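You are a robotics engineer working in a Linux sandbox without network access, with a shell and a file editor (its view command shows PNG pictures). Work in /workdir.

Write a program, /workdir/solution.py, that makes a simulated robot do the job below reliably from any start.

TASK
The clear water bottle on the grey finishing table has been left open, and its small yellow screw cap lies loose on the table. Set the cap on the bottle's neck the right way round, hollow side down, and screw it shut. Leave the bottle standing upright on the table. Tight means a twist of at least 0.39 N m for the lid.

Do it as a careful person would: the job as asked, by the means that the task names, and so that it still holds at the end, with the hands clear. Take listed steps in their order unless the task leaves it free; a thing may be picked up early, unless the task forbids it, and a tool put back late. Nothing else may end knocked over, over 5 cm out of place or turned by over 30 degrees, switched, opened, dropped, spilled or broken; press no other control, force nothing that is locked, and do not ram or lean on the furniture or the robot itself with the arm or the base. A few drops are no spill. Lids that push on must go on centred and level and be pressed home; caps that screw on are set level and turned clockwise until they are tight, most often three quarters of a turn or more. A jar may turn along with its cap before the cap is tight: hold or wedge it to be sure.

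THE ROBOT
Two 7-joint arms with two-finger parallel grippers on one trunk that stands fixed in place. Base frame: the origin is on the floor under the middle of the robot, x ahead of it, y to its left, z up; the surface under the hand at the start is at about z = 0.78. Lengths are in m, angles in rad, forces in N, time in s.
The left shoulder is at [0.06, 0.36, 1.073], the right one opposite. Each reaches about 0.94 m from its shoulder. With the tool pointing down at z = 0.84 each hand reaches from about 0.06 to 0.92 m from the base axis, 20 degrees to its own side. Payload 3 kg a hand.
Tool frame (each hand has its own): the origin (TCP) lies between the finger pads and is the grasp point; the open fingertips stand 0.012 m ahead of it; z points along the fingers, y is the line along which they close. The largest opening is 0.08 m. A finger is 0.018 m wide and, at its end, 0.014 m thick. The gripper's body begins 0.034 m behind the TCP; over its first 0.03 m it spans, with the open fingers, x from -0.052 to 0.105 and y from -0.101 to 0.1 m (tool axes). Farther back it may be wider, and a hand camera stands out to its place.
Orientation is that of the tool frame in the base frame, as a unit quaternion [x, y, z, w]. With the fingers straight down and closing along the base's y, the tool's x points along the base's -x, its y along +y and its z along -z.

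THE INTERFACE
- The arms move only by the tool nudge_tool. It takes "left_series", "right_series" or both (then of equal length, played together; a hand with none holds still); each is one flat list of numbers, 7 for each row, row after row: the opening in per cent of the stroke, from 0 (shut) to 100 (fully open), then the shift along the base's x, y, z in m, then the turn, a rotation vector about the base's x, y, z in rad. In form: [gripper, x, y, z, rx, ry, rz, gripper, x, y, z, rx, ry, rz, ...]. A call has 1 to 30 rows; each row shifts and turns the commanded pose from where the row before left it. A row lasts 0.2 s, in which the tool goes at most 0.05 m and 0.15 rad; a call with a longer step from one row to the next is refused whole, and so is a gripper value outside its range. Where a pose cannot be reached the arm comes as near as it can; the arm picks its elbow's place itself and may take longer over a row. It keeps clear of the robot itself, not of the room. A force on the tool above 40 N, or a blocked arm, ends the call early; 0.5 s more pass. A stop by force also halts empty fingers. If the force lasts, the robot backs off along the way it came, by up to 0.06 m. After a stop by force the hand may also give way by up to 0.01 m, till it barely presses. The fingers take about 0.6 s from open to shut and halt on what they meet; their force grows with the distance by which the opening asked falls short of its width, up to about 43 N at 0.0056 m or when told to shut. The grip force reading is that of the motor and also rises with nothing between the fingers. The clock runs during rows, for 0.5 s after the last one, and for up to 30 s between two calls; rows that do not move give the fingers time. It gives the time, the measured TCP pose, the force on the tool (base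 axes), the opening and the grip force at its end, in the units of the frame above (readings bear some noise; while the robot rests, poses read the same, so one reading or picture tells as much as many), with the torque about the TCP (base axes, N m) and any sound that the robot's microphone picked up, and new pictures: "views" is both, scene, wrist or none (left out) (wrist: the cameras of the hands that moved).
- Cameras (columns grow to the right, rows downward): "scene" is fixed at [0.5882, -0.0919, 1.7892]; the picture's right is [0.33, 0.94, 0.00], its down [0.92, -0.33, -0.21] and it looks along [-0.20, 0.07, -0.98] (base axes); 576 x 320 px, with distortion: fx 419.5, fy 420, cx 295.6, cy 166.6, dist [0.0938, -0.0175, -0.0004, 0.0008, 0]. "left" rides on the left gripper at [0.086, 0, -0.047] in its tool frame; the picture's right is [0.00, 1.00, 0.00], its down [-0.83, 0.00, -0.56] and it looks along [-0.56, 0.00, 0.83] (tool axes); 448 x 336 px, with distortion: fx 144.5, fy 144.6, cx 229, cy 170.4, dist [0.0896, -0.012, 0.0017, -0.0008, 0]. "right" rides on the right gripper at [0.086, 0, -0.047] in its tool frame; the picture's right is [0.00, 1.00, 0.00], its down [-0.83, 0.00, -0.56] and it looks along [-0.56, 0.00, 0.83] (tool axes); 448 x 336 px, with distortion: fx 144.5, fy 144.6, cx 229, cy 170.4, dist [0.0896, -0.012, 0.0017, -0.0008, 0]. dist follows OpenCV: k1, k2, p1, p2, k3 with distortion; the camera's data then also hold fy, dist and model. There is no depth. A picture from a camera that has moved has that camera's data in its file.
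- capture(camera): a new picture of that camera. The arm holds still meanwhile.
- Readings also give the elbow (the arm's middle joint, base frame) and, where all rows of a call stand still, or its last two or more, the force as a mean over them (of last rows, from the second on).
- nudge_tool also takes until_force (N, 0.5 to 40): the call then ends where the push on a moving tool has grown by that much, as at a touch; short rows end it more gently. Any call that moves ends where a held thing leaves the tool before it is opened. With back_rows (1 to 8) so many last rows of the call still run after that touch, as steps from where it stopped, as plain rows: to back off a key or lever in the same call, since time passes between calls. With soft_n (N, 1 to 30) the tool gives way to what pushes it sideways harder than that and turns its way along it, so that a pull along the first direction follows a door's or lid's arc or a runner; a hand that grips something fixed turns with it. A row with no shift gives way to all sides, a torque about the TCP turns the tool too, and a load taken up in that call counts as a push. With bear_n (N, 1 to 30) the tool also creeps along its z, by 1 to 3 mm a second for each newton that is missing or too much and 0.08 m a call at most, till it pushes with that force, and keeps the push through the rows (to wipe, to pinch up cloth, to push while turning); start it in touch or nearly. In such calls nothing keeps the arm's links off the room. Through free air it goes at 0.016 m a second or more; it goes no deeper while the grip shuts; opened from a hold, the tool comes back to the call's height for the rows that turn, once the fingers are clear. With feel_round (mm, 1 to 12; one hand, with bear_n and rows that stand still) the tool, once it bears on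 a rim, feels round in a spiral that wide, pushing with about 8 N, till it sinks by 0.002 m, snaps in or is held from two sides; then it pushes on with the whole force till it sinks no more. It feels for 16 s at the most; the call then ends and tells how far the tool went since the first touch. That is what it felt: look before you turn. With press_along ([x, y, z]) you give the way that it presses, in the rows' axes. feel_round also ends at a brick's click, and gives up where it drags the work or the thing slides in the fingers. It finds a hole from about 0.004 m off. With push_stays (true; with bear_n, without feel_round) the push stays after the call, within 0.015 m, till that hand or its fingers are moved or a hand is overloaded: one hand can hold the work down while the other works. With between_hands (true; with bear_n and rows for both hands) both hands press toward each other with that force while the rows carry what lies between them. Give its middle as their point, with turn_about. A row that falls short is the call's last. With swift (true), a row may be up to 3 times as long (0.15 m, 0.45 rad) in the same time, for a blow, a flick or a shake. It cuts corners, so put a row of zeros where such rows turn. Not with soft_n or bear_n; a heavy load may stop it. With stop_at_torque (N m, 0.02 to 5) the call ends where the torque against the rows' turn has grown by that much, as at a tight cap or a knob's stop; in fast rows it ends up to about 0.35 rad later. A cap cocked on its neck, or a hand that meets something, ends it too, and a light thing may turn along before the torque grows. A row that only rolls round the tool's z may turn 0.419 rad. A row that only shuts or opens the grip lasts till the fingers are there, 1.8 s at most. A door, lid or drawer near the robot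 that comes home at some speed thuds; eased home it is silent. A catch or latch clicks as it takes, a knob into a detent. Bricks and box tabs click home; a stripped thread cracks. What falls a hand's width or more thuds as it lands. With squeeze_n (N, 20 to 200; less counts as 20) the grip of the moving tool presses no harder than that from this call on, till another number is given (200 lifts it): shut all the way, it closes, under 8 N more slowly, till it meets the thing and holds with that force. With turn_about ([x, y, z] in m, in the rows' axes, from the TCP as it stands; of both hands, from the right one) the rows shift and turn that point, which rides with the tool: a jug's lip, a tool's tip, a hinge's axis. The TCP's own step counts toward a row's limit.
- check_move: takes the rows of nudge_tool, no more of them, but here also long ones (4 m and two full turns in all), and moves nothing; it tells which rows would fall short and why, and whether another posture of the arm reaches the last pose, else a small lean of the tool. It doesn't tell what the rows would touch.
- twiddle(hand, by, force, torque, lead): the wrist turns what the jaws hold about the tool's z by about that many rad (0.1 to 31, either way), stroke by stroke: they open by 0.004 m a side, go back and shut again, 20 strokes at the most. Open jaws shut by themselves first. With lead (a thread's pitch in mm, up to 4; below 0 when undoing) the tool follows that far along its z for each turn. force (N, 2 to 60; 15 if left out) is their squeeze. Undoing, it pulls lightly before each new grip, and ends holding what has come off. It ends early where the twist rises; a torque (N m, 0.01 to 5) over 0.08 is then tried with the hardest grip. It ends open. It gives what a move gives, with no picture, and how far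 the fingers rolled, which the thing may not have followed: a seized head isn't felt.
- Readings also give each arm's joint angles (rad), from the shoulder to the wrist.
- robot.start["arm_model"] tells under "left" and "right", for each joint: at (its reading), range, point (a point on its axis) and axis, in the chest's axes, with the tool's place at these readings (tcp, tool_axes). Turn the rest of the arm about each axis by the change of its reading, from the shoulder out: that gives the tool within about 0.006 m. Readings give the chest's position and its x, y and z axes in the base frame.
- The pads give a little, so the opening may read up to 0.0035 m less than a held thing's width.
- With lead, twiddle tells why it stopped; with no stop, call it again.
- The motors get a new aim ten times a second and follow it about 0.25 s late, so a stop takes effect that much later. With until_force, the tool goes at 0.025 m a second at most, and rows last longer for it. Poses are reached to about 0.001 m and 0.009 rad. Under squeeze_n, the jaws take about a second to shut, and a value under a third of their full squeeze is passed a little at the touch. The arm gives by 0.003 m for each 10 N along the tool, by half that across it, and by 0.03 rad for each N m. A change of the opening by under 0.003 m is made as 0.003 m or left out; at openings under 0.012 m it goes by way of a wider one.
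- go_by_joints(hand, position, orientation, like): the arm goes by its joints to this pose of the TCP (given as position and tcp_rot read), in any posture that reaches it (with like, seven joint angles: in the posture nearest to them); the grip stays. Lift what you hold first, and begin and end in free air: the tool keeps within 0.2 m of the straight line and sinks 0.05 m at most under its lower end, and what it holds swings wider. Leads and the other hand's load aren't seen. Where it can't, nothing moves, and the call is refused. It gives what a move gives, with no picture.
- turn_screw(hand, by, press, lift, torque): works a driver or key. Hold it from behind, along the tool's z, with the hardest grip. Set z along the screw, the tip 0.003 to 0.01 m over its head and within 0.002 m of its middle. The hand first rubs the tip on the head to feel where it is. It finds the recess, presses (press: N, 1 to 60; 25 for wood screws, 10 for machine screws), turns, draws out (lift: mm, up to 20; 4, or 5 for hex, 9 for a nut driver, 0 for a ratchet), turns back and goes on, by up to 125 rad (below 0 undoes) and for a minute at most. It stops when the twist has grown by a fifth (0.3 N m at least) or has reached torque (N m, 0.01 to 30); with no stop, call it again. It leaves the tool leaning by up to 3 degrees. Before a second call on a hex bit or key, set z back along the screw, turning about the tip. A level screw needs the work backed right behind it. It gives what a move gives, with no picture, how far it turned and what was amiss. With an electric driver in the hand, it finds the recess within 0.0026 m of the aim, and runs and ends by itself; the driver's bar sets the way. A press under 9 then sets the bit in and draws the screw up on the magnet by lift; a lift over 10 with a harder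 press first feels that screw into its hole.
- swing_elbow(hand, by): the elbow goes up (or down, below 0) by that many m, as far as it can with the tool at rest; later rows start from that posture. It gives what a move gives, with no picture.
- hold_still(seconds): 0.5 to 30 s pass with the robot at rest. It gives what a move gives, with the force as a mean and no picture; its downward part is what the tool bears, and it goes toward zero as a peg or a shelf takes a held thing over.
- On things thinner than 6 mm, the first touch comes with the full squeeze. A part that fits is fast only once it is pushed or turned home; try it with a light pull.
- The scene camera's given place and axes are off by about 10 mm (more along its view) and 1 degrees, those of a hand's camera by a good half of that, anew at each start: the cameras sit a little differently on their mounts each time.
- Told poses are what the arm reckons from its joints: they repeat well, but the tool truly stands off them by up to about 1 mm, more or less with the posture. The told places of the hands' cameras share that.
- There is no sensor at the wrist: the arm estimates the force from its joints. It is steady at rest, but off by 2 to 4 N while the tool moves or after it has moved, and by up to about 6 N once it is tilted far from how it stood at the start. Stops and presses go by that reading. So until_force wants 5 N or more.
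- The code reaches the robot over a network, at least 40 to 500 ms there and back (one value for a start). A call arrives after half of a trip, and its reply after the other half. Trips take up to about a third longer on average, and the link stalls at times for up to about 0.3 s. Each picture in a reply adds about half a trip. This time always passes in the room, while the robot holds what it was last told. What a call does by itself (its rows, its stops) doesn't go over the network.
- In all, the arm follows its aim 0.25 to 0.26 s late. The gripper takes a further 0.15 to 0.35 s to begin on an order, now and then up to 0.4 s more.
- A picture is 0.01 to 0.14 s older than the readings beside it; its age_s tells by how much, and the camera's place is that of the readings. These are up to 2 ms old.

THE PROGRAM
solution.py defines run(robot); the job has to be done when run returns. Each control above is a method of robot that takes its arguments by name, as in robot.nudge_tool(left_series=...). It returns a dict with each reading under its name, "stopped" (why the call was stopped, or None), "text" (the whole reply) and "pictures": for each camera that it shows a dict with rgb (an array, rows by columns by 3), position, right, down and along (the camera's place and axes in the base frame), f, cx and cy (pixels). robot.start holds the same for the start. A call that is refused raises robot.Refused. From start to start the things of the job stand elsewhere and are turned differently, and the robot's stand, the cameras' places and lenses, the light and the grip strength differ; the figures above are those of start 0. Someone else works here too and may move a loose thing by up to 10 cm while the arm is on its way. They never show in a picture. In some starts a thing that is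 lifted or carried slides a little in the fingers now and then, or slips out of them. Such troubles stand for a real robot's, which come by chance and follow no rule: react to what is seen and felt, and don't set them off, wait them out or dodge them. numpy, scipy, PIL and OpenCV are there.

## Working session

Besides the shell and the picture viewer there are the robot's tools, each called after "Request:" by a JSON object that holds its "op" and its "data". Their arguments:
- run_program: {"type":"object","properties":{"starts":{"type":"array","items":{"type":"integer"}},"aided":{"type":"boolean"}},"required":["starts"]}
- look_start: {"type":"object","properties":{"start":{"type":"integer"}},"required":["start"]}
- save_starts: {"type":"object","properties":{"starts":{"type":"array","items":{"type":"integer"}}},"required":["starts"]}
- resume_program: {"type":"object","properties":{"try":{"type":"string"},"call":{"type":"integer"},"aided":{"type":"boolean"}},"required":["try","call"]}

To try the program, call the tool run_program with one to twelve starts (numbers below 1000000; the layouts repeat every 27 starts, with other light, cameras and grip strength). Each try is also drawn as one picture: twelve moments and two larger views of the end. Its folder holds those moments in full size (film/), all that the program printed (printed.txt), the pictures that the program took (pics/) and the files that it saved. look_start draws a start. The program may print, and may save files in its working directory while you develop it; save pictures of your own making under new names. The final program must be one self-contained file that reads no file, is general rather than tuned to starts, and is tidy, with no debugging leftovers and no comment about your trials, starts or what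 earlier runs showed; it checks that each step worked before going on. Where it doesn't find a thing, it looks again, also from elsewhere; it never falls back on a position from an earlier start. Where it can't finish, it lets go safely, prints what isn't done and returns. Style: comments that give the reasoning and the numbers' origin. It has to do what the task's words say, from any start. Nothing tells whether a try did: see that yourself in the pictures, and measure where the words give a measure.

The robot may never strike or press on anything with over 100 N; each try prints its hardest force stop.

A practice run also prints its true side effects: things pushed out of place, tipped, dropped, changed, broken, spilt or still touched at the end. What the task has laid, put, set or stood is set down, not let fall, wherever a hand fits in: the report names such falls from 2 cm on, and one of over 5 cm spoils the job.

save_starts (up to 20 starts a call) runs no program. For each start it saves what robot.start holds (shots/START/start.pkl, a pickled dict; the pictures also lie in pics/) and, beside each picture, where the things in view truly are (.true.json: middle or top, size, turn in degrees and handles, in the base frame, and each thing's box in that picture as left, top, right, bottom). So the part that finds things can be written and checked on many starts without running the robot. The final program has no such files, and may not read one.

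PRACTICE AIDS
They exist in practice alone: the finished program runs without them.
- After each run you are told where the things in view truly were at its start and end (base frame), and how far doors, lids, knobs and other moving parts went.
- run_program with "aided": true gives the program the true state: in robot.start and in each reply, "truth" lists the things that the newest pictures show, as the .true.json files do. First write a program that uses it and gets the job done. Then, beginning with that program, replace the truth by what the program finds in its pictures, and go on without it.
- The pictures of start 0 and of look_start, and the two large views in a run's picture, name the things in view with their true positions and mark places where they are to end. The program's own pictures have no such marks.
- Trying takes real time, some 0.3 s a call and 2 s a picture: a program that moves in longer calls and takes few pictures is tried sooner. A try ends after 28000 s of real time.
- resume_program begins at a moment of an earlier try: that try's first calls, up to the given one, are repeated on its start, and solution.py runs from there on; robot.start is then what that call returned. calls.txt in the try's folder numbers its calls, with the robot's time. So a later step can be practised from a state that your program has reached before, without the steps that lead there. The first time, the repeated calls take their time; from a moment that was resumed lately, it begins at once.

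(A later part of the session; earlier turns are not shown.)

```bash
cd /workdir; cat src/p3_plan.py src/p4_body.py
```

```text
class Room:
    def __init__(self, clutter, table, things, clutter_top=TABLE + CLUTTER_H, under_cap=TABLE):
        self.things, self.clutter_top, self.under_cap = things, clutter_top, under_cap
        self.allowance = 0.014
        self.to_clutter = CELL * ndimage.distance_transform_edt(~clutter)
        self.to_edge = CELL * ndimage.distance_transform_edt(table)
        self.to_table = CELL * ndimage.distance_transform_edt(~table)

    @classmethod
    def unknown(cls):
        ahead = np.broadcast_to(GRID_X[:, None] > 0.25, (len(GRID_X), len(GRID_Y)))
        return cls(ahead, ahead, {}, TABLE + BOTTLE_H + 0.014)

    def but(self, **things):
        other = copy.copy(self)
        other.things = {name: xy for name, xy in {**self.things, **things}.items() if xy is not None}
        return other

    @staticmethod
    def look_up(grid, xy):
        i = np.clip(np.round((xy[..., 0] - GRID_X[0]) / CELL), 0, len(GRID_X) - 1).astype(int)
        j = np.clip(np.round((xy[..., 1] - GRID_Y[0]) / CELL), 0, len(GRID_Y) - 1).astype(int)
        return grid[i, j]

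    def off_clutter(self, xy):
        ways = circle(np.zeros(3), 1)
        away = ways[self.look_up(self.to_clutter, xy + 0.05 * ways[:, :2]).argmax()]
        return away, self.look_up(self.to_clutter, xy + 0.03 * away[:2]) - 0.03 if self.under_cap == TABLE else 1.0

    def floor_space(self, xy, but=None):
        space = self.look_up(self.to_clutter, xy)
        for name, place in self.things.items():
            if name != but:
                space = np.minimum(space, np.linalg.norm(xy - place, axis=-1) - SHAPES[name][0][0])
        return space

    def passable(self, name, goals):
        here = self.things[name]
        way = here + np.linspace(0, 1, 30)[:, None, None] * (goals - here)
        needed = min(SHAPES[name][0][0] + 0.012, self.floor_space(here, name) - 0.003)
        return self.floor_space(way, name).min(0) > needed

    def clearance(self, arm, q, opening, handling=None, other=None):
        middles, radii = arm.balls(q, opening), arm.radii
        xy, z = middles[..., :2], middles[..., 2]
        gap = np.hypot(self.look_up(self.to_clutter, xy), np.maximum(z - self.clutter_top, 0)) - radii + self.allowance
        gap[..., :-4] = np.minimum(gap, z - radii - TABLE + 0.016)[..., :-4]
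        for name, place in self.things.items():
            part = slice(0, arm.hand_from if name == handling else None)
            for radius, top in SHAPES[name]:
                aside = np.maximum(np.linalg.norm(xy - place, axis=-1) - radius, 0)
                gap[..., part] = np.minimum(gap, np.hypot(aside, np.maximum(z - top, 0)) - radii)[..., part]
        known = np.maximum(0.3 - self.look_up(self.to_table, xy), 0.5 - np.linalg.norm(xy - arm.shoulder[:2], axis=-1))
        gap = np.minimum(gap, np.minimum(known, xy[..., 0] + 0.17)).min(-1)
        trunk = np.linalg.norm(middles - np.clip(middles, [-1, -0.25, 0], [0, 0.25, 1.1]), axis=-1) - 0.13 - radii
        gap = np.minimum(gap, trunk[..., 8:].min(-1))
        own = np.linalg.norm(middles[..., arm.hand_from:, None, :] - middles[..., None, :9, :], axis=-1)
        gap = np.minimum(gap, (own - radii[arm.hand_from:, None] - radii[:9]).min((-1, -2)))
        if other is not None:
            squares = np.sum(middles ** 2, -1)[..., None] + np.sum(other[0] ** 2, -1) - 2 * middles @ other[0].T
            gap = np.minimum(gap, (np.sqrt(np.maximum(squares, 0)) - radii[:, None] - other[1]).min((-1, -2)) - 0.005)
        return gap


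Path = collections.namedtuple("Path", "cost clearance hand axes places postures swept")
Plan = collections.namedtuple("Plan", "cost paths")


def worry(clearance):
    return 2 * np.clip((ROOMY - clearance) / (ROOMY - CLEAR), 0, None) ** 2


def cheapest(plans):
    return min(filter(None, plans), key=lambda plan: plan.cost, default=None)


def first_of(plans):
    return next(filter(None, plans), None)


def plan_path(room, arm, options, opening, handling=None, other=None, near=None, roll=0, also=lambda place, axes: ()):
    if not options:
        return None
    costs, axes, places = (np.array(column) for column in zip(*options))
    for failed in arm.failures:
        alike = np.exp(-np.sum(turn_between(axes, failed.axes) ** 2, 1) / 0.25 ** 2)
        costs = costs + alike * (np.linalg.norm(places[:, 0] - failed.places[0], axis=1) < 0.03)
    q, index = arm.postures(places[:, 0], axes, roll)
    if not len(q):
        return None
    clear = room.clearance(arm, q, opening, handling, other)
    change = (q - (arm.home if near is None else near)) * [1, 1, 1, 0.3, 1, 0.3, 0.3]
    cost = costs[index] + 0.06 * np.linalg.norm(change, axis=1) + 3 * np.clip(0.35 - arm.slack(q), 0, None)
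    order = np.array([k for k in np.argsort(cost + worry(clear)) if clear[k] > CLEAR])
    for first in range(0, min(len(order), 120), 30):
        pick = order[first:first + 30]
        way, tool = places[index[pick]], axes[index[pick]]
        postures, legs = [q[pick]], []
        for leg in range(1, way.shape[1]):
            length = np.linalg.norm(way[:, leg] - way[:, leg - 1], axis=1).max()
            legs.append(arm.follow(postures[-1], way[:, leg], tool, int(length / 0.03) + 1))
            postures.append(legs[-1][0][-1])
        legs += [arm.follow(q[pick], *pose, 4) for pose in also(way[:, 0], tool)]
        steps = np.vstack([q[pick][None]] + [steps for steps, _ in legs])
        least = np.minimum(clear[pick], room.clearance(arm, steps, opening, handling, arm.partner).min(0))
        good = np.all([arm.slack(steps).min(0) > SLACK, least > CLEAR, *(reached for _, reached in legs)], axis=0)
        if good.any():
            total = np.where(good, cost[pick] + worry(least), np.inf)
            k = total.argmin()
            return Path(total[k], least[k], arm.hand, tool[k], way[k], np.array(postures)[:, k], steps[:, k])
    return None


def make_arms(start):
    arms = {hand: Arm(hand, start) for hand in HANDS}
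    for arm in arms.values():
        option = 0, tool_axes(0, 0), [np.array([0.4, 0.5 * arm.side, 1.26])]
        arm.parked = plan_path(Room.unknown(), arm, [option], OPEN).postures[0]
    for arm, other in itertools.permutations(arms.values()):
        arm.partner = other.obstacle(other.parked, OPEN)
    return arms


def bearing(arm, xy):
    return np.arctan2(xy[1] - arm.shoulder[1], xy[0] - arm.shoulder[0])


def from_above(arm, place, lean, swings, cost=0, onward=()):
    inward = unit(at(arm.shoulder - place, 0))
    options = []
    for heading in bearing(arm, place) + np.radians(swings):
        axes = tool_axes(heading, abs(lean), lean > 0)
        look = place + 0.02 * UP - 0.045 * axes[:, 2]
        for back in (0, 0.07):
            entry = at(look + back * inward, max(TRAVEL_Z, look[2] + 0.06))
            options.append((cost + 0.3 * back, axes, np.array([*onward, place, place + 0.02 * UP, look, entry])))
    return options


def lean_of(axes):
    return np.arccos(np.clip(-axes[2, 2], -1, 1)) * np.sign(axes[2, 0])


def grip_above_cap(lean):
    return 0.012 * np.cos(lean) + 0.007 * abs(np.sin(lean)) - CAP_H / 2


def stroke_of(lean):
    return np.interp(abs(lean), [0, 0.35, 1.0], [1.2, 0.6, 0.4])


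def tilt_cap(axes, lean):
    tilted = axes @ turn([0, -0.25 if lean > 0.1 else 0.25, 0])
    return tilted, unit(np.cross(UP, turn_between(tilted, axes)))


def plan_sighting(room, arm):
    ring, options = at(room.things["bottle"], RING_Z), []
    outward = unit(at(ring - arm.shoulder, 0))
    for lean in np.radians([0, 20, 40, 60]):
        for swing in np.radians([-30, 0, 30]):
            axes = tool_axes(bearing(arm, ring) + swing, lean, lean > 0)
            for short in 0, 0.05, 0.1, 0.15:
                near = ring + 0.02 * UP - (0.05 + short) * axes[:, 2]
                options.append((lean ** 2 + 20 * short, axes, [near, near + 0.04 * outward, near - 0.1 * axes[:, 2]]))
    return plan_path(room, arm, options, OPEN, roll=1.2)


def plan_pick(room, arm, lean, xy, cramped=False):
    place, room = at(xy, room.under_cap + CAP_H / 2 + grip_above_cap(lean)), room.but(cap=None)
    if room.under_cap > TABLE:
        room.allowance += 0.015
    elif cramped:
        room.allowance += 0.015
        room.clutter_top += 0.012
    options, (away, gap) = [], room.off_clutter(xy)
    place += np.clip(0.006 - gap, 0, 0.012) * away
    for cost, axes, places in from_above(arm, place, lean, range(-180, 180, 5 if cramped else 15)):
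        aside = max(0.025 - 2.3 * gap - (places[2] + axes @ CAMERA - place) @ away, 0)
        if aside < 0.08:
            places[2:] += aside * away
            options.append((cost + 1.5 * lean ** 2 + 0.4 * (lean < 0) + 5 * aside, axes, places))
    return plan_path(room, arm, options, CAP_OPEN)


def plan_seat(room, arm, lean, near=None):
    def tilted_poses(place, axes):
        tilted, low = tilt_cap(axes, lean)
        return (place, tilted), (place + HOVER * UP + 0.008 * low, tilted)

    options = from_above(arm, at(room.things["bottle"], SEATED_Z + grip_above_cap(lean)), lean, range(-180, 180, 30))
    return plan_path(room.but(cap=None), arm, options, CAP_OPEN, "bottle", near=near, also=tilted_poses)


def open_spots(room):
    spots = np.stack(np.meshgrid(GRID_X[::25], GRID_Y[::25]), -1).reshape(-1, 2)
    space = np.minimum(np.minimum(room.look_up(room.to_edge, spots), room.floor_space(spots)), 0.13)
    order = np.argsort(0.3 * np.linalg.norm(spots - [0.55, 0], axis=1) - space)
    return spots[order[space[order] > 0.05]]


def plan_turning(room, giver, taker, lean):
    leans = [lean for lean in PICK_LEANS[:5] if plan_seat(room, taker, lean)] \
        or [lean for lean in PICK_LEANS[:5] if plan_laying(room, taker, lean)]
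    for z, spot, swing in itertools.product((TABLE + 0.22, TABLE + 0.38), open_spots(room)[:8], (0, 0.5, -0.5, 1, -1)):
        cap, level = at(spot, z), tool_axes(swing - giver.side * np.pi / 2, np.pi / 2)
        along, tcp = level[:, 2], cap - grip_above_cap(lean) * level[:, 2]
        rolled = [level @ turn([0, 0, roll]) @ turn([0, lean, 0]) for roll in np.radians(range(0, 360, 45))]
        give = plan_path(room, giver, [(0, axes, [tcp - 0.1 * along, tcp]) for axes in rolled], CAP_OPEN)
        if give:
            facing = [give.axes @ turn([0, np.pi - lean, 0]) @ turn([0, 0, way * np.pi / 2]) for way in (1, -1)]
            options = [(new ** 2, axes @ turn([0, new, 0]), [cap, cap + 0.1 * along]) for axes in facing for new in leans]
            arm = [part[:giver.hand_from] for part in giver.obstacle(give.postures[1], CAP_OPEN)]
            take = plan_path(room, taker, options, CAP_OPEN, other=arm)
            if take and give.cost + take.cost < 1.5:
                return give, take
    return None


def plan_toppling(room, arm, lean, yaw):
    rim = at(room.things["cap"], room.under_cap + 1.5 * CAP_R + CAP_H / 2 + grip_above_cap(lean))
    options = []
    for swing, side in itertools.product(range(-180, 180, 15), range(0, 360, 90)):
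        push = turn((bearing(arm, rim) + np.radians(swing + side)) * UP)[:, 0]
        askew, ahead = turn(yaw * UP)[:, 1] @ push, (rim + 0.03 * push)[:2]
        space = min(room.floor_space(ahead, "cap"), room.look_up(room.to_edge, ahead), 0.08)
        if abs(askew) < 0.45 and space > 0.01:
            cost = lean ** 2 + 5 * askew ** 2 + 10 * (np.linalg.norm(ahead) - 2 * space)
            options += from_above(arm, rim - 0.03 * push, lean, [swing], cost, onward=[rim + 0.003 * push])
    return plan_path(room.but(cap=None), arm, options, 0)


def plan_setting(room, arms):
    best = None
    for lean in PICK_LEANS:
        for arm in arms.values():
            if (best is None or best.cost > 1.5 * lean ** 2 + 0.25) and plan_seat(room, arm, lean):
                pick = plan_pick(room, arm, lean, room.things["cap"])
                seat = pick and plan_seat(room, arm, lean, pick.postures[-1])
                best = cheapest([best, seat and Plan(pick.cost + seat.cost, {"pick": pick, "seat": seat})])
    return best


def plan_hold(room, arm, other):
    xy, options = room.things["bottle"], []
    for heading in bearing(arm, xy) + np.radians(range(-110, 111, 10)):
        for flipped, height in (False, 0.16), (True, 0.125):
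            axes = tool_axes(heading, np.pi / 2, flipped)
            grip = at(xy, TABLE + height) - 0.0075 * axes[:, 2]
            entry = at(grip - 0.1 * axes[:, 2], TRAVEL_Z + 0.04)
            options.append((0.2 * flipped, axes, [grip, grip - 0.065 * axes[:, 2], entry]))
    return plan_path(room.but(cap=None), arm, options, OPEN, "bottle", other)


def plan_screwing(room, arms):
    place, best = at(room.things["bottle"], SEATED_Z + 0.005), None
    for lean in np.radians([0, 20, 40, 60, 75]):
        for capper, holder in (arms["left"], arms["right"]), (arms["right"], arms["left"]):
            if best is None or best.cost > 0.6 * lean + 0.25:
                options = from_above(capper, place, lean, (-30, -15, 0, 15, 30), 0.6 * lean)
                ends = [turn(way * stroke_of(lean) * UP) for way in (1, -1)]
                screw = plan_path(room, capper, options, CAP_OPEN, "bottle",
                                  also=lambda place, axes: [(place, end @ axes) for end in ends])
                hold = screw and plan_hold(room, holder, capper.obstacle(screw.swept[::2], CAP_OPEN))
                best = cheapest([best, hold and Plan(hold.cost + screw.cost, {"hold": hold, "screw": screw})])
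    return best


def plan_carry(room, arms, name, goal):
    goal, best = at(goal, CARRY_Z[name]), None
    for lean in np.radians([0, 20, 40, 60]):
        for arm in arms.values():
            if best is None or best.cost > 0.5 * lean ** 2 + 0.15:
                options = from_above(arm, at(room.things[name], goal[2]), lean, range(-90, 91, 30), 0.5 * lean ** 2,
                                     onward=[goal, goal + 0.07 * UP, goal])
                best = cheapest([best, plan_path(room.but(**{name: None}), arm, options, OPEN)])
    return best


def free_spots(room, name):
    radius = SHAPES[name][0][0]
    spots = np.vstack([circle(at(room.things[name], 0), 0.035 * k, 8 + 4 * k)[:, :2] for k in range(1, 10)])
    return spots[(room.floor_space(spots, name) > radius + 0.02) & (room.look_up(room.to_edge, spots) > radius + 0.005)
                 & room.passable(name, spots)]


def plan_return(room, arms, name, home):
    spots = np.vstack([home, circle(at(home, 0), 0.015, 8)[:, :2], circle(at(home, 0), 0.03, 12)[:, :2]])
    steady = room.look_up(room.to_edge, spots) >= min(SHAPES[name][0][0] + 0.005, room.look_up(room.to_edge, home))
    stops = free_spots(room, name)
    spots = np.vstack([spots[steady & room.passable(name, spots)], stops[room.but(**{name: home}).passable(name, stops)]])
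    return first_of(plan_carry(room, arms, name, spot) for spot in spots)


def plan_laying(room, arm, lean):
    room = room.but(cap=None)
    room.under_cap = TABLE
    paths = filter(None, (plan_pick(room, arm, lean, spot) for spot in open_spots(room)))
    return cheapest(path._replace(cost=path.cost + 0.05 * k) for k, path in zip(range(10), paths))


def plan_in_place(room, arms, budget=np.inf):
    screwing = plan_screwing(room, arms)
    if screwing is None or screwing.cost > budget:
        return None
    setting = plan_setting(room, arms) if "cap" in room.things else Plan(0, {})
    return setting and Plan(setting.cost + screwing.cost, {**setting.paths, **screwing.paths})


def plan_making_way(room, arms, name, plan_rest, best, ideal_cost):
    for spot in free_spots(room, name):
        distance = np.linalg.norm(spot - room.things[name])
        cost = 1.2 + 1.0 * (distance > LEEWAY) + 2 * distance
        budget = best.cost - cost - 0.3 if best else np.inf
        if budget < ideal_cost:
            break
        rest = plan_rest(room.but(**{name: spot}), budget)
        carry = rest and plan_carry(room, arms, name, spot)
        best = cheapest([best, carry and Plan(cost + carry.cost + rest.cost, {name: carry, **rest.paths})])
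    return best


def plan_fetching(room, arms):
    def picking(room, choices):
        pick = cheapest(plan_pick(room, arm, lean, room.things["cap"], cramped=True) for arm, lean in choices)
        return pick and Plan(pick.cost, {"pick": pick})

    choices = [choice for choice in itertools.product(arms.values(), PICK_LEANS)
               if picking(room.but(bottle=None, flask=None), [choice])]
    best = picking(room, choices)
    for name, later in ("flask", {}), ("bottle", {}), ("flask", {"bottle": None}), ("bottle", {"flask": None}):
        ideal = name in room.things and not (later and best) and picking(room.but(**later, **{name: None}), choices)
        if ideal:
            choice = arms[ideal.paths["pick"].hand], lean_of(ideal.paths["pick"].axes)
            best = plan_making_way(room, arms, name, lambda room, _: picking(room.but(**later), [choice]),
                                   best, ideal.cost)
    return best


def plan_job(room, arms):
    def in_place(room, budget=np.inf):
        return plan_in_place(room, arms, budget)

    best = in_place(room)
    if best and best.cost < 2:
        return best
    cap = room.things.get("cap")
    pick = Plan(0, {}) if cap is None else cheapest(plan_pick(room.but(bottle=None), arm, lean, cap)
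                                                    for lean in PICK_LEANS for arm in arms.values())
    if pick:
        best = plan_making_way(room, arms, "bottle", in_place, best, pick.cost + 0.4)
    ideal = "flask" in room.things and in_place(room.but(flask=None))
    if ideal:
        best = plan_making_way(room, arms, "flask", in_place, best, ideal.cost)
    return best if best or cap is None else plan_fetching(room, arms)


def plan_travel(room, arm, start, goal, opening, other):
    def least_gap(a, b):
        along = np.linspace(0, 1, int(np.abs(b - a).max() / 0.07) + 2)[:, None, None]
        return room.clearance(arm, a + along * (b - a), opening, other=other).min(0)

    ends = room.clearance(arm, np.array([start, goal]), opening, other=other)
    if ends[1] < 0.005:
        return None
    straight, chance = least_gap(start[None], goal[None]), np.random.default_rng(0)
    for needed in np.minimum([ROOMY - 0.004, CLEAR + 0.01, CLEAR - 0.005], ends.min() - [0.004, 0.008, 0.012]):
        if straight > needed:
            return [goal]
        for middle, spread in ((start + goal) / 2, 0.25), ((start + goal) / 2, 0.5), (arm.home, 0.4), (arm.home, 0.8):
            vias = middle + spread * chance.normal(size=(400, 7))
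            vias = vias[(arm.slack(vias) > 2 * SLACK) & (room.clearance(arm, vias, opening, other=other) > ROOMY)][:100]
            if len(vias):
                vias = vias[np.minimum(least_gap(start, vias), least_gap(vias, goal)) > needed]
            if len(vias):
                lengths = sum(np.linalg.norm(vias - end, axis=1)
                              + 4 * np.linalg.norm(arm.pose(vias)[0] - arm.pose(end)[0], axis=1) for end in (start, goal))
                return [vias[lengths.argmin()], goal]
    return None


class Trouble(Exception):
    pass


class Shifted(Trouble):
    pass


class Missing(Trouble):
    pass


class Dropped(Trouble):
    pass


class Body:
    def __init__(self, robot):
        self.robot = robot
        self.now = robot.start
        self.arms = make_arms(robot.start)
        self.opening = {hand: min(robot.start[hand + "_width"], OPEN) for hand in HANDS}
        self.mounts = {}
        self.trails = {}

    def call(self, control, **arguments):
        try:
            self.now = getattr(self.robot, control)(**arguments)
        except self.robot.Refused as refusal:
            raise Trouble(f"{control} was refused: {refusal}") from None
        if "left the tool" in (self.now["stopped"] or ""):
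            raise Dropped("what was held has left the fingers")
        return self.now

    def pose(self, hand):
        return np.array(self.now[hand + "_position"]), Rotation.from_quat(self.now[hand + "_tcp_rot"]).as_matrix()

    def joints(self, hand):
        return np.array(self.now[hand + "_joint angles"])

    def width(self, hand):
        return self.now[hand + "_width"]

    def look(self, camera):
        view = View(camera, self.robot.capture(camera=camera)["pictures"][camera])
        view.correct(self.mounts.get(camera, np.zeros(6)))
        return view

    def rows(self, hand, steps, **options):
        grip = 100 * self.opening[hand] / OPEN
        series = [float(value) for step in steps for value in (grip, *step)]
        return self.call("nudge_tool", **{hand + "_series": series}, **options)["stopped"]

    def jaws(self, hand, opening, squeeze=200):
        self.opening[hand] = opening
        self.rows(hand, np.zeros((2, 6)), squeeze_n=squeeze)
        return self.width(hand)

    def move(self, hand, position, axes=None, speed=0.2, **options):
        here, axes_now = self.pose(hand)
        whole = np.r_[position - here, turn_between(axes_now, axes_now if axes is None else axes)]
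        count = int(1.6 * max(np.linalg.norm(whole[:3]) / (0.2 * speed), np.linalg.norm(whole[3:]) / 0.14)) + 1
        shares = np.diff(1 - np.cos(np.linspace(0, np.pi, count + 1))) / 2
        for first in range(0, count, 30):
            stopped = self.rows(hand, np.outer(shares[first:first + 30], whole), **options)
            if stopped:
                raise Trouble(f"the {hand} hand was stopped: {stopped}")
        if np.linalg.norm(self.pose(hand)[0] - position) > 0.006:
            self.arms[hand].reserve += 0.07
            raise Trouble(f"the {hand} hand fell short of its aim")

    def advance(self, hand, position, axes=None, speed=0.2, **options):
        self.trails.setdefault(hand, []).append(self.pose(hand))
        self.move(hand, position, axes, speed, **options)

    def withdraw(self, hand, keep=0):
        while len(self.trails.get(hand, ())) > keep:
            self.move(hand, *self.trails[hand].pop())
        if not keep:
            self.trails.pop(hand, None)

    def sidestep(self, hand, shift):
        self.trails[hand] = [(position + shift, axes) for position, axes in self.trails[hand]]
        self.move(hand, self.pose(hand)[0] + shift)

    def touch_down(self, hand, depth, force=TOUCH):
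        count = min(round(depth / 0.001), 30)
        return self.rows(hand, [[0, 0, -depth / count, 0, 0, 0]] * count, until_force=force) is not None

    def travel(self, hand, goal, room):
        arm, other = self.arms[hand], self.arms[OTHER[hand]]
        obstacle = other.balls(self.joints(other.hand), OPEN), other.radii
        for _ in range(20):
            q = self.joints(hand)
            if arm.apart(goal, q) < 0.02:
                return
            way = plan_travel(room, arm, q, goal, OPEN, obstacle)
            if way is None:
                break
            hops = np.ceil(np.abs(way[0] - q).max() / 0.7)
            like = q + (way[0] - q) / hops
            position, axes = arm.pose(like)
            stopped = self.call("go_by_joints", hand=hand, position=position.tolist(), like=like.tolist(),
                                orientation=Rotation.from_matrix(axes).as_quat().tolist())["stopped"]
            if stopped:
                raise Trouble(f"the {hand} arm was stopped: {stopped}")
            if hops == 1 and len(way) == 1 and arm.apart(goal, self.joints(hand)) < 0.06:
                return
        raise Trouble(f"the {hand} arm found no way to its next posture")

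    def go_to(self, hand, position, axes, room):
        path = plan_path(room, self.arms[hand], [(0, axes, [position])], OPEN)
        if path is None:
            raise Trouble(f"the {hand} arm has no clear posture at {np.round(position, 2)}")
        self.travel(hand, path.postures[0], room)
```

```bash
cd /workdir; sed -n 1,330p src/p5_job.py
```

```text
Held = collections.namedtuple("Held", "hand width lean middle depth_known hollow_up unfit", defaults=[False] * 3)


class Job:
    def __init__(self, robot):
        self.body = Body(robot)
        self.room = Room.unknown()
        self.views, self.surveys = [], 0
        self.surveyed = self.just_surveyed = False
        self.clutter = self.table = False
        self.path = None
        self.rings = {}
        self.homes = {}
        self.held = None
        self.capped = self.tight = False
        self.turned = 0.0

    def let_go(self, hand):
        if self.body.opening[hand] == 0 and not (self.held and self.held.hand == hand):
            self.body.jaws(hand, np.clip(self.body.width(hand) + 0.025, CAP_OPEN, OPEN))

    def park(self, hand):
        self.let_go(hand)
        self.body.withdraw(hand)
        self.body.travel(hand, self.body.arms[hand].parked, self.room)

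    def stand_clear(self):
        if self.held and abs(self.body.jaws(self.held.hand, 0, CAP_SQUEEZE) - self.held.width) > 0.004:
            self.held, self.surveyed = None, False
        for hand in list(reversed(self.body.trails)):
            if self.held and self.held.hand == hand:
                self.body.withdraw(hand)
            else:
                self.park(hand)
        for hand in HANDS:
            self.let_go(hand)

    def enter(self, path, opening=None):
        self.path = path
        if OTHER[path.hand] not in self.body.trails:
            self.park(OTHER[path.hand])
        if opening:
            self.body.jaws(path.hand, opening)
        self.body.travel(path.hand, path.postures[-1], self.room)

    def survey(self):
        body = self.body
        self.views, heading = [body.look("scene")], (0, -0.5, 0.5)[self.surveys % 3]
        self.surveys += 1
        for count, (x, y, z, lean) in enumerate(SURVEY_PLACES):
            for hand in sorted(HANDS, key=lambda hand: body.pose(hand)[0][1] * body.arms[hand].side):
                side = body.arms[hand].side
                body.go_to(hand, np.array([x, y * side, z]), tool_axes(heading * side, lean, lean > 0), Room.unknown())
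                self.views.append(body.look(hand))
            if count and not self.read_views():
                break
        if "bottle" not in self.room.things:
            raise Trouble("the bottle is nowhere to be seen")
        self.surveyed = True

    def read_views(self):
        for view in self.views:
            view.correct(self.body.mounts.get(view.camera, np.zeros(6)))
        strictness = 1 if len(self.views) <= 2 * len(SURVEY_PLACES) else 0.6
        ring = pooled(self.views, spot_rings)
        things, under = {"bottle": ring.xy if ring.score > 0.14 * strictness else None}, TABLE
        if not self.held:
            neck = SEATED_Z - CAP_H / 2
            weights = {TABLE: 1, TABLE + CLUTTER_H: 0.8, neck: 0.6}
            caps = {z: pooled(self.views, lambda view: spot_caps(view, z + CAP_H / 2)) for z in weights}
            score, under = max((weights[z] * caps[z].score, z) for z in weights)
            sure = score > 0.45 * strictness
            self.capped = sure and under == neck
            things["bottle" if self.capped else "cap"] = caps[under].xy if sure else None
        if not self.capped:
            self.tight, self.turned = False, 0.0
        things["flask"] = spot_flask(self.views)
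        found = {name: xy for name, xy in things.items() if xy is not None}
        standing = {name: xy for name, xy in found.items() if name != "cap" or under == TABLE}
        clutter, table = map_table(self.views[1:], standing)
        self.clutter, self.table = np.where(table, clutter, self.clutter), table | self.table
        self.room = Room(self.clutter, self.table, found, under_cap=under)
        return [name for name in things if name not in found]

    def calibrate(self, path):
        body, hand, arm = self.body, path.hand, self.body.arms[path.hand]
        self.enter(path, OPEN)
        ring, sightings = self.room.things["bottle"], []
        for back, aside, roll in SIGHTINGS:
            axes = path.axes @ turn([0, 0, roll])
            position = path.places[0] - axes @ [aside, 0, back]
            steps, reached = arm.follow(body.joints(hand)[None], position, axes, 8)
            if reached.all() and arm.slack(steps).min() > SLACK and self.room.clearance(arm, steps, OPEN).min() > CLEAR:
                body.move(hand, position, axes)
                view = body.look(hand)
                found = measure_ring(view, ring)
                if found is not None:
                    sightings.append((view, found))
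        if len(sightings) < 5:
            raise Trouble(f"the {hand} camera saw the bottle's ring too seldom")
        mount, ring, miss = fit_mount(sightings)
        if miss > 1:
            raise Trouble(f"the {hand} camera's sightings of the ring disagree")
        body.mounts[hand], self.rings[hand] = mount, ring
        self.read_views()
        self.room = self.room.but(bottle=ring)

    def locate(self, view, name):
        near = self.room.things[name]
        for reach in 0.03, 0.13:
            if name == "flask":
                found = measure_flask(view, near, reach)
            elif name == "cap":
                found = measure_cap(view, near, self.room.under_cap + CAP_H / 2, reach)
            else:
                found = measure_cap(view, near, SEATED_Z, reach) if self.capped else measure_ring(view, near, reach)
            if found is not None:
                return found
        return None

    def sight(self, hand, name):
        view = self.body.look(hand)
        found = self.locate(view, name)
        if found is None:
            raise Missing(f"the {name} is not where it was")
        self.room = self.room.but(**{name: found})
        return view

    def glance(self, hand):
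        if not self.just_surveyed:
            view = self.body.look(hand)
            for name in "bottle", "flask":
                found = self.locate(view, name) if name in self.room.things else None
                if found is not None and np.linalg.norm(found - self.room.things[name]) > 0.025:
                    raise Trouble(f"the {name} seems to have been moved")

    def approach(self, path, name, opening=None):
        self.enter(path, opening)
        if name == "cap":
            self.glance(path.hand)
        self.body.advance(path.hand, path.places[-2], path.axes)
        planned, view = self.room.things[name], self.sight(path.hand, name)
        if np.linalg.norm(self.room.things[name] - planned) > np.clip(path.clearance - CLEAR, 0.004, 0.012):
            raise Shifted(f"the {name} is elsewhere than planned")
        return view

    def grip(self, hand, name, width, squeeze=200, tolerance=0.004):
        if abs(self.body.jaws(hand, 0, squeeze) - width) > tolerance:
            raise Trouble(f"the {name} is not between the fingers")

    def carry(self, name, path):
        body, hand = self.body, path.hand
        self.approach(path, name, OPEN)
        origin = at(self.room.things[name], CARRY_Z[name])
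        self.homes.setdefault(name, origin[:2])
        body.advance(hand, origin + 0.03 * UP, path.axes)
        body.advance(hand, origin, path.axes, speed=0.05, until_force=2 * TOUCH)
        self.grip(hand, name, CARRY_WIDTH[name])
        try:
            body.move(hand, origin + LIFT * UP, speed=0.05)
            body.move(hand, path.places[0] + LIFT * UP, path.axes, speed=0.07)
        finally:
            here = body.pose(hand)[0]
            self.room = self.room.but(**{name: here[:2]})
            body.trails[hand] = [(at(here, path.places[1, 2]), path.axes)]
            if body.width(hand) > CARRY_WIDTH[name] - 0.004:
                body.touch_down(hand, LIFT + 0.008, 1.5 * TOUCH)
        self.let_go(hand)
        body.withdraw(hand)
        self.sight(hand, name)

    def check_hold(self):
        held = self.held
        found = measure_held_cap(self.body.look(held.hand), *self.body.pose(held.hand), held.middle, held.lean)
        if found is None:
            self.held = held._replace(depth_known=False)
            return False
        aside, deeper, tilt = found
        pivoted = abs(tilt) > 0.2
        slid = pivoted or abs(deeper) > 0.004
        self.held = held._replace(middle=held.middle + turn([0, -held.lean, 0]) @ [aside, 0, deeper * slid],
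                                  lean=held.lean - tilt * pivoted, depth_known=held.depth_known and not slid)
        if pivoted:
            raise Shifted("the cap has turned between the fingers")
        return True

    def pick_cap(self, path):
        try:
            view = self.approach(path, "cap", CAP_OPEN)
        except Missing:
            self.lay_flat(path)
        else:
            hollow_up = hollow_side_up(view, at(self.room.things["cap"], self.room.under_cap + CAP_H / 2))
            self.take_cap(path, hollow_up=hollow_up)

    def take_cap(self, path, tolerance=0.004, **notes):
        body, hand, lean, xy = self.body, path.hand, lean_of(path.axes), self.room.things["cap"]
        place, (away, gap) = at(xy, path.places[0, 2]), self.room.off_clutter(xy)
        aside = 0.015 * away * (gap < CAP_R + 0.005)
        for offset in aside + 0.02 * UP, aside + 0.008 * UP, 0.007 * UP:
            body.advance(hand, place + offset, path.axes, speed=0.05, until_force=2 * TOUCH)
        if not body.touch_down(hand, 0.015) or body.pose(hand)[0][2] > place[2] + 0.005:
            raise Trouble("the fingertips did not meet the surface beside the cap")
        self.grip(hand, "cap", 2 * CAP_R, CAP_SQUEEZE, tolerance)
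        tcp, axes = body.pose(hand)
        middle = axes.T @ (at(xy, tcp[2] - grip_above_cap(lean)) - tcp) * [1, 0, 1]
        self.held = Held(hand, body.width(hand), lean, middle, depth_known=True)._replace(**notes)
        self.room = self.room.but(cap=None)
        body.withdraw(hand)

    def lay_flat(self, pick):
        body = self.body
        standing = measure_standing_cap(body.look(pick.hand), self.room.things["cap"], self.room.under_cap)
        if standing is None:
            raise Trouble("the cap is not where it was")
        self.room = self.room.but(cap=standing[:2])
        path = cheapest(plan_toppling(self.room, arm, lean, standing[2])
                        for arm in body.arms.values() for lean in PICK_LEANS)
        if path:
            body.withdraw(pick.hand)
            self.topple_cap(path)
        else:
            lean = lean_of(pick.axes)
            self.take_cap(pick, tolerance=0.022, lean=lean - 0.65 if lean > 0.4 else lean + 0.65, unfit=True)

    def topple_cap(self, path):
        body = self.body
        self.enter(path)
        body.jaws(path.hand, 0)
        body.advance(path.hand, path.places[3], path.axes)
        for place in path.places[2::-1]:
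            body.advance(path.hand, place, path.axes, speed=0.05, until_force=2 * TOUCH)
        raise Trouble("the cap stood on its side")

    def turn_over(self, give, take):
        body = self.body
        self.enter(give)
        body.trails[give.hand] = []
        self.enter(take, 0.044)
        if not self.check_hold():
            self.held = self.held._replace(unfit=True)
            raise Shifted("the cap does not sit square between the fingers")
        tcp, axes = body.pose(give.hand)
        middle, along = tcp + axes @ self.held.middle, unit(take.places[1] - take.places[0])
        body.advance(take.hand, middle + 0.03 * along, take.axes)
        body.move(take.hand, middle + 0.002 * along, take.axes, speed=0.05, until_force=2 * TOUCH)
        self.grip(take.hand, "cap", body.width(give.hand), CAP_SQUEEZE, tolerance=0.0015)
        down = -along @ take.axes
        self.held = Held(take.hand, body.width(take.hand), np.arctan2(-down[0], down[2]), 0.002 * down)
        body.trails = {give.hand: [(give.places[0], give.axes)]}

    def seat_cap(self, path):
        body, hand = self.body, path.hand
        self.approach(path, "bottle")
        for _ in range(4):
            self.check_hold()
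            if self.slip_on(hand, path.axes):
                self.held, self.capped = None, True
                self.let_go(hand)
            else:
                self.held = self.held._replace(depth_known=False)
            body.withdraw(hand, keep=1)
            self.sight(hand, "bottle")
            if self.capped:
                return body.withdraw(hand)
        self.held = self.held._replace(unfit=True)
        raise Shifted("the cap does not sink onto the neck")

    def lower_cap(self, axes, offset):
        body, hand = self.body, self.held.hand
        above = at(self.room.things["bottle"], SEATED_Z + HOVER) + offset - axes @ self.held.middle
        body.advance(hand, above, axes)
        body.advance(hand, above, axes)
        if not body.touch_down(hand, HOVER + 0.006):
            raise Trouble("the cap did not meet the neck")

    def cap_height(self):
        tcp, axes = self.body.pose(self.held.hand)
        return (tcp + axes @ self.held.middle)[2]

    def slip_on(self, hand, axes):
        body, (tilted, low) = self.body, tilt_cap(axes, self.held.lean)
        levelling = turn_between(tilted, axes)
        if not self.held.depth_known:
            self.lower_cap(axes, 0.007 * low)
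            deeper = self.cap_height() - (SEATED_Z + CAP_H / 2)
            self.held = self.held._replace(middle=self.held.middle - deeper * axes[2], depth_known=True)
            body.withdraw(hand, keep=len(body.trails[hand]) - 1)
        self.lower_cap(tilted, 0.006 * low)
        body.rows(hand, [[0, 0, 0.0005, 0, 0, 0]] + [[*(-0.0016 * low), 0, 0, 0]] * 5)
        low_edge = tilted @ self.held.middle + CAP_R * low - 0.005 * UP
        body.rows(hand, [[0, 0, 0, *(levelling / 5)]] * 5, turn_about=low_edge.tolist(), until_force=TOUCH)
        touched = body.touch_down(hand, 0.012)
        body.trails[hand][2:] = [(body.pose(hand)[0] + 0.02 * UP, axes)]
        return touched and abs(self.cap_height() - SEATED_Z) < 0.0033

    def lay_cap(self, path):
        body, hand = self.body, path.hand
        self.enter(path)
        body.advance(hand, path.places[2], path.axes)
        body.advance(hand, path.places[1], path.axes, speed=0.05)
        body.advance(hand, path.places[1], path.axes)
        if not body.touch_down(hand, 0.028):
            raise Trouble("the cap did not meet the table")
        self.held = None
        self.room = self.room.but(cap=path.places[0, :2])
        self.room.under_cap = TABLE
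        self.let_go(hand)
        body.withdraw(hand)

    def screw(self, hold, path):
        body, hand = self.body, path.hand
        self.enter(hold, OPEN)
        self.glance(hold.hand)
        body.advance(hold.hand, hold.places[1], hold.axes)
        self.approach(path, "bottle", CAP_OPEN)
        shift = at(self.room.things["bottle"] - path.places[0, :2], 0)
        if len(self.rings) == 2 and np.linalg.norm(self.rings[hold.hand] - self.rings[hand]) < 0.003:
            shift[:2] += self.rings[hold.hand] - self.rings[hand]
        body.move(hold.hand, hold.places[1] + shift, hold.axes)
        body.advance(hold.hand, hold.places[0] + shift, hold.axes, speed=0.05)
        self.grip(hold.hand, "bottle", 2 * BOTTLE_R - 0.003)
        self.sight(hand, "bottle")
        place = at(self.room.things["bottle"], path.places[0, 2])
        self.turn_cap(hand, place, path.axes)
        body.withdraw(hand, keep=1)
        self.let_go(hold.hand)
        body.call("hold_still", seconds=2)
```

```bash
cd /workdir; sed -n '331,$p' src/p5_job.py; cat dev/hook.py dev/shove.py
```

```text
        self.sight(hand, "bottle")
        sprung = hold.axes[:2, 1] @ (self.room.things["bottle"] - place[:2])
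        body.sidestep(hold.hand, np.clip(sprung / 2, -0.002, 0.002) * hold.axes[:, 1])

    def turn_cap(self, hand, place, axes):
        body, half, snug = self.body, stroke_of(lean_of(axes)), False
        body.advance(hand, place + 0.02 * UP, axes)
        body.advance(hand, place, axes, speed=0.05, until_force=2 * TOUCH)
        for _ in range(int(8 / half) + 4):
            body.move(hand, place - min(self.turned, 1.5 * np.pi) * LEAD * UP, turn(half * UP) @ axes)
            self.grip(hand, "cap", 2 * CAP_R)
            before = body.pose(hand)[1]
            if snug:
                self.tight, snug = self.tighten(hand), False
            else:
                row = [0, 0, -0.08 * LEAD, 0, 0, -0.08]
                snug = bool(body.rows(hand, [row] * int(2 * half / 0.08), stop_at_torque=0.9 * TIGHT))
            self.turned -= turn_between(before, body.pose(hand)[1])[2]
            print("   stroke", round(np.degrees(self.turned)), snug, self.tight)
            self.let_go(hand)
            if self.tight:
                return
        raise Trouble("the cap does not become tight")

    def tighten(self, hand):
        def twist_after(angle):
            self.body.rows(hand, [[0, 0, 0, 0, 0, -angle]])
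            return (self.body.now[hand + "_wrist_torque"][2] - self.body.now[OTHER[hand] + "_wrist_torque"][2]) / 2

        unloaded, twists = np.mean([twist_after(0) for _ in range(4)]), []
        for _ in range(14):
            twists.append(twist_after(0.05) - unloaded)
            if len(twists) > 3 and np.mean(twists[-3:]) > 1.6 * TIGHT:
                break
        print("   twists", np.round(twists, 2))
        return np.convolve(twists, np.ones(4) / 4, "valid").max() > 1.2 * TIGHT

    def displaced(self):
        return [name for name, home in self.homes.items()
                if np.linalg.norm(self.room.things.get(name, np.inf) - home) > LEEWAY]

    def undone(self):
        cap = [] if self.tight else ["the cap is not screwed tight" if self.capped else "the cap is not on the bottle"]
        return cap + [f"the {name} is not back in its place" for name in self.displaced()]

    def go_on_with_cap(self):
        body, room, held = self.body, self.room, self.held
        arm, other = body.arms[held.hand], body.arms[OTHER[held.hand]]
        if held.hollow_up and not held.unfit:
            paths = plan_turning(room, arm, other, held.lean)
            if paths:
                return self.turn_over(*paths)
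        elif not held.unfit:
            path = plan_seat(room, arm, held.lean, body.joints(held.hand))
            if path:
                return self.seat_cap(path)
        path = plan_laying(room, arm, held.lean)
        if path is None:
            raise Trouble("there is no room to lay the cap down")
        return self.lay_cap(path)

    def next_step(self):
        body, room = self.body, self.room
        if self.held:
            return self.go_on_with_cap()
        if not self.capped and "cap" not in room.things:
            raise Trouble("the cap is nowhere to be seen")
        for hand in HANDS:
            sighting = hand not in body.mounts and not self.capped and plan_sighting(room, body.arms[hand])
            if sighting:
                return self.calibrate(sighting)
        plan = plan_job(room, body.arms)
        if plan is None:
            raise Trouble("no clear way to do the job was found")
        for name in "flask", "bottle":
            if name in plan.paths:
                return self.carry(name, plan.paths[name])
        if "pick" in plan.paths:
            return self.pick_cap(plan.paths["pick"])
        return self.screw(plan.paths["hold"], plan.paths["screw"])

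    def put_back(self):
        if self.held:
            self.held = self.held._replace(unfit=True)
            return self.go_on_with_cap()
        for name in self.displaced():
            if name in self.room.things:
                path = plan_return(self.room, self.body.arms, name, self.homes[name])
                if path:
                    return self.carry(name, path)
        raise Trouble("no clear way was found to put things back")

    def persist(self, step, finished):
        troubles = collections.Counter()
        for _ in range(60):
            try:
                self.path = None
                self.stand_clear()
                if finished():
                    return
                self.just_surveyed = not self.surveyed
                if self.just_surveyed:
                    self.survey()
                if not finished():
                    step()
            except Trouble as trouble:
                print(f"Trouble: {trouble}.")
                self.surveyed &= isinstance(trouble, Shifted)
                if self.path and not isinstance(trouble, (Shifted, Dropped)):
                    self.body.arms[self.path.hand].failures.append(self.path)
                if not isinstance(trouble, Dropped):
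                    troubles[str(trouble)] += 1
                if troubles[str(trouble)] > 3:
                    return

    def work(self):
        self.persist(self.next_step, lambda: self.tight)
        self.persist(self.put_back, lambda: not self.held and not self.displaced())
        for hand in HANDS:
            with contextlib.suppress(Trouble):
                self.park(hand)
        print(f"Not done: {'; '.join(self.undone())}." if self.undone() else "Done: the bottle is screwed shut.")


def run(robot):
    Job(robot).work()


# ---- dev hook (not part of the solution) ----
import pickle, traceback, time as _time
np.set_printoptions(precision=4, suppress=True, linewidth=200)
import builtins as _b
_DETAIL = []
def print(*a):
    s = " ".join(str(x) for x in a); _DETAIL.append(s)
    if s.startswith("> "):
        w = s.split("] ")[1].replace("left ", "L").replace("right ", "R").replace("mm lean ", "/").strip()
        if not w.startswith("calib"): _b.print(w, end="; ")
    elif not s.startswith("   "): _b.print(s)
_LOG = []; _TRUE = {}; _NAMES = {"water bottle": "bottle", "drink flask": "flask", "lid": "cap"}
def _note(r, tag):
    for t in r.get("truth", []) or []:
        n = _NAMES.get(t["name"])
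        if n:
            c = np.array(t["centre"])
            if n in _TRUE and np.linalg.norm(c - _TRUE[n][0]) > 0.012 and not (n == "cap" and c[2] > 0.795 and _JOB[0].held):
                print(f"   ## {n} {_TRUE[n][0]} -> {c} tilt {t['tilt']} at {tag}")
            _TRUE[n] = (c, t["tilt"], t["yaw"])
class _Spy:
    def __init__(s, robot): s._r = robot; s.start = robot.start; s.Refused = robot.Refused; s.n = 0; s.t = 0; _note(robot.start, "start")
    def __getattr__(s, name):
        def f(**k):
            r = getattr(s._r, name)(**k); s.n += 1; s.t = r.get("time", s.t)
            _note(r, f"call {s.n} t={s.t}")
            if r.get("stopped") and "until_force" not in k and "stop_at_torque" not in k: print(f"   ## call {s.n} {name} stopped: {r['stopped']}")
            for l in r.get("text", "").split("\n"):
                if "sound" in l or "hear" in l: print(f"   ## call {s.n} {l}")
            if name == "capture": _LOG.append(dict(kind="pic", n=s.n, cam=k["camera"], pic=r["pictures"][k["camera"]], true=dict(_TRUE), step=_STEP[0]))
            else: _LOG.append(dict(kind=name, n=s.n, args=k, r={a: b for a, b in r.items() if a != "pictures"}, step=_STEP[0]))
            return r
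        return f
_STEP = [""]; _SPY = [None]
def _wrap_step(cls, name):
    g = getattr(cls, name)
    def f(self, *a, **k):
        d = " ".join(f"{x.hand} {x.clearance * 1e3:.0f}mm lean {np.degrees(lean_of(x.axes)):.0f}" if isinstance(x, Path) else str(x) for x in a)
        _STEP[0] = name + " " + d
        print(f"> [{_SPY[0].n} t={_SPY[0].t:.0f}] {name} {d}")
        return g(self, *a, **k)
    setattr(cls, name, f)
for _n in ("survey", "calibrate", "carry", "pick_cap", "seat_cap", "lay_cap", "turn_over", "topple_cap", "screw"): _wrap_step(Job, _n)
_touch = Body.touch_down
def _touch_down(self, hand, depth, *f):
    r = _touch(self, hand, depth, *f); p, a = self.pose(hand); extra = ""
    if _STEP[0].startswith("pick"): extra = f"model {(p[2] - grip_above_cap(lean_of(a)) - CAP_H / 2) * 1e3:.1f}"
    if _STEP[0].startswith("seat") and _TRUE and depth < .02:
        extra = f"cap-bottle {np.round((_TRUE['cap'][0] - _TRUE['bottle'][0])[:2] * 1e3, 1)} z {_TRUE['cap'][0][2]} tilt {_TRUE['cap'][1]} in hand {np.round(a.T @ (_TRUE['cap'][0] - p) * 1e3, 1)}"
    print(f"   touch #{_SPY[0].n} {r} {p} {extra}"); return r
Body.touch_down = _touch_down
_mhc = measure_held_cap
def measure_held_cap(view, tcp, axes, middle, lean):
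    r = _mhc(view, tcp, axes, middle, lean)
    print(f"   held #{_SPY[0].n} prior {np.round(middle * 1e3, 1)} fit {np.round(view.fit.values * [1e3, 1e3, 1e3, 57.3, 1e3], 1)} s{view.fit.support:.2f}", f"true {np.round(turn([0, lean, 0]) @ (axes.T @ (_TRUE['cap'][0] - tcp) - middle) * 1e3, 1)} tilt {_TRUE['cap'][1]}" if "cap" in _TRUE else ""); return r

def _wrap_measure(name, thing):
    g = globals()[name]
    def f(view, *a, **k):
        view.fit = None; r = g(view, *a, **k)
        if r is None or not _STEP[0].startswith("calib"):
            err = "" if r is None or thing not in _TRUE else f"err {np.round((r - _TRUE[thing][0][:2]) * 1e3, 1)}mm"
            print(f"   {name} #{_SPY[0].n} {r} {err} {view.fit and (round(float(view.fit.values[2]) * 1e3, 1), round(float(view.fit.support), 2))}")
        return r
    globals()[name] = f
_wrap_measure("measure_ring", "bottle"); _wrap_measure("measure_cap", "cap"); _wrap_measure("measure_flask", "flask")
_glance = Job.glance
def _gl(self, hand):
    print("   glance", {k: np.round(v, 3) for k, v in self.room.things.items()} if not self.just_surveyed else "-"); return _glance(self, hand)
Job.glance = _gl
_fit_mount = fit_mount
def fit_mount(s):
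    r = _fit_mount(s); print(f"   mount n={len(s)} {np.round(r[0] * 1e3, 1)} miss {r[2]:.2f}px", np.round((r[1] - _TRUE["bottle"][0][:2]) * 1e3, 1) if "bottle" in _TRUE else ""); return r
_survey = Job.survey
def _sv(self):
    _survey(self)
    if self.surveys > 1: print("saw cap", self.room.things.get("cap"), self.room.under_cap, "true", _TRUE.get("cap", ())[:2])
Job.survey = _sv
_init = Job.__init__; _JOB = [None]
def _ji(self, robot): _JOB[0] = self; _init(self, robot)
Job.__init__ = _ji
_run = run
def run(robot):
    _SPY[0] = _Spy(robot)
    try: _run(_SPY[0])
    except Exception: print(traceback.format_exc()[-260:])
    print("end:", {n: (t[0].tolist(), t[1]) for n, t in _TRUE.items() if n == "cap"}, [d.strip() for d in _DETAIL if "stroke" in d][-2:])
    open("detail.txt", "w").write("\n".join(_DETAIL) + "\n")
    pickle.dump(dict(log=_LOG, start=robot.start), open("log.pkl", "wb"))

# practice only: make the belief about a thing wrong by 5..10 cm before a step is planned
_next = Job.next_step; _DONE = set()
def _next_shove(self):
    stage = "screw" if self.capped else "seat" if self.held else "pick" if len(self.body.mounts) == 2 else "calib" if self.body.mounts else None
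    if stage and stage not in _DONE:
        _DONE.add(stage); rng = np.random.default_rng(int(abs(self.body.joints("left").sum()) * 1e4) + len(_DONE))
        name = "cap" if stage == "pick" else "bottle"
        if name in self.room.things and rng.random() < 0.75:
            for _ in range(50):
                a = rng.uniform(0, 6.28); d = rng.uniform(0.05, 0.1) * np.array([np.cos(a), np.sin(a)]); xy = self.room.things[name] + d
                if self.room.floor_space(xy, name) > 0.05 and self.room.look_up(self.room.to_edge, xy) > 0.04: break
            print("SHOVE", stage, np.round(d, 2)); self.room = self.room.but(**{name: xy}); self.just_surveyed = False
    return _next(self)
Job.next_step = _next_shove
```

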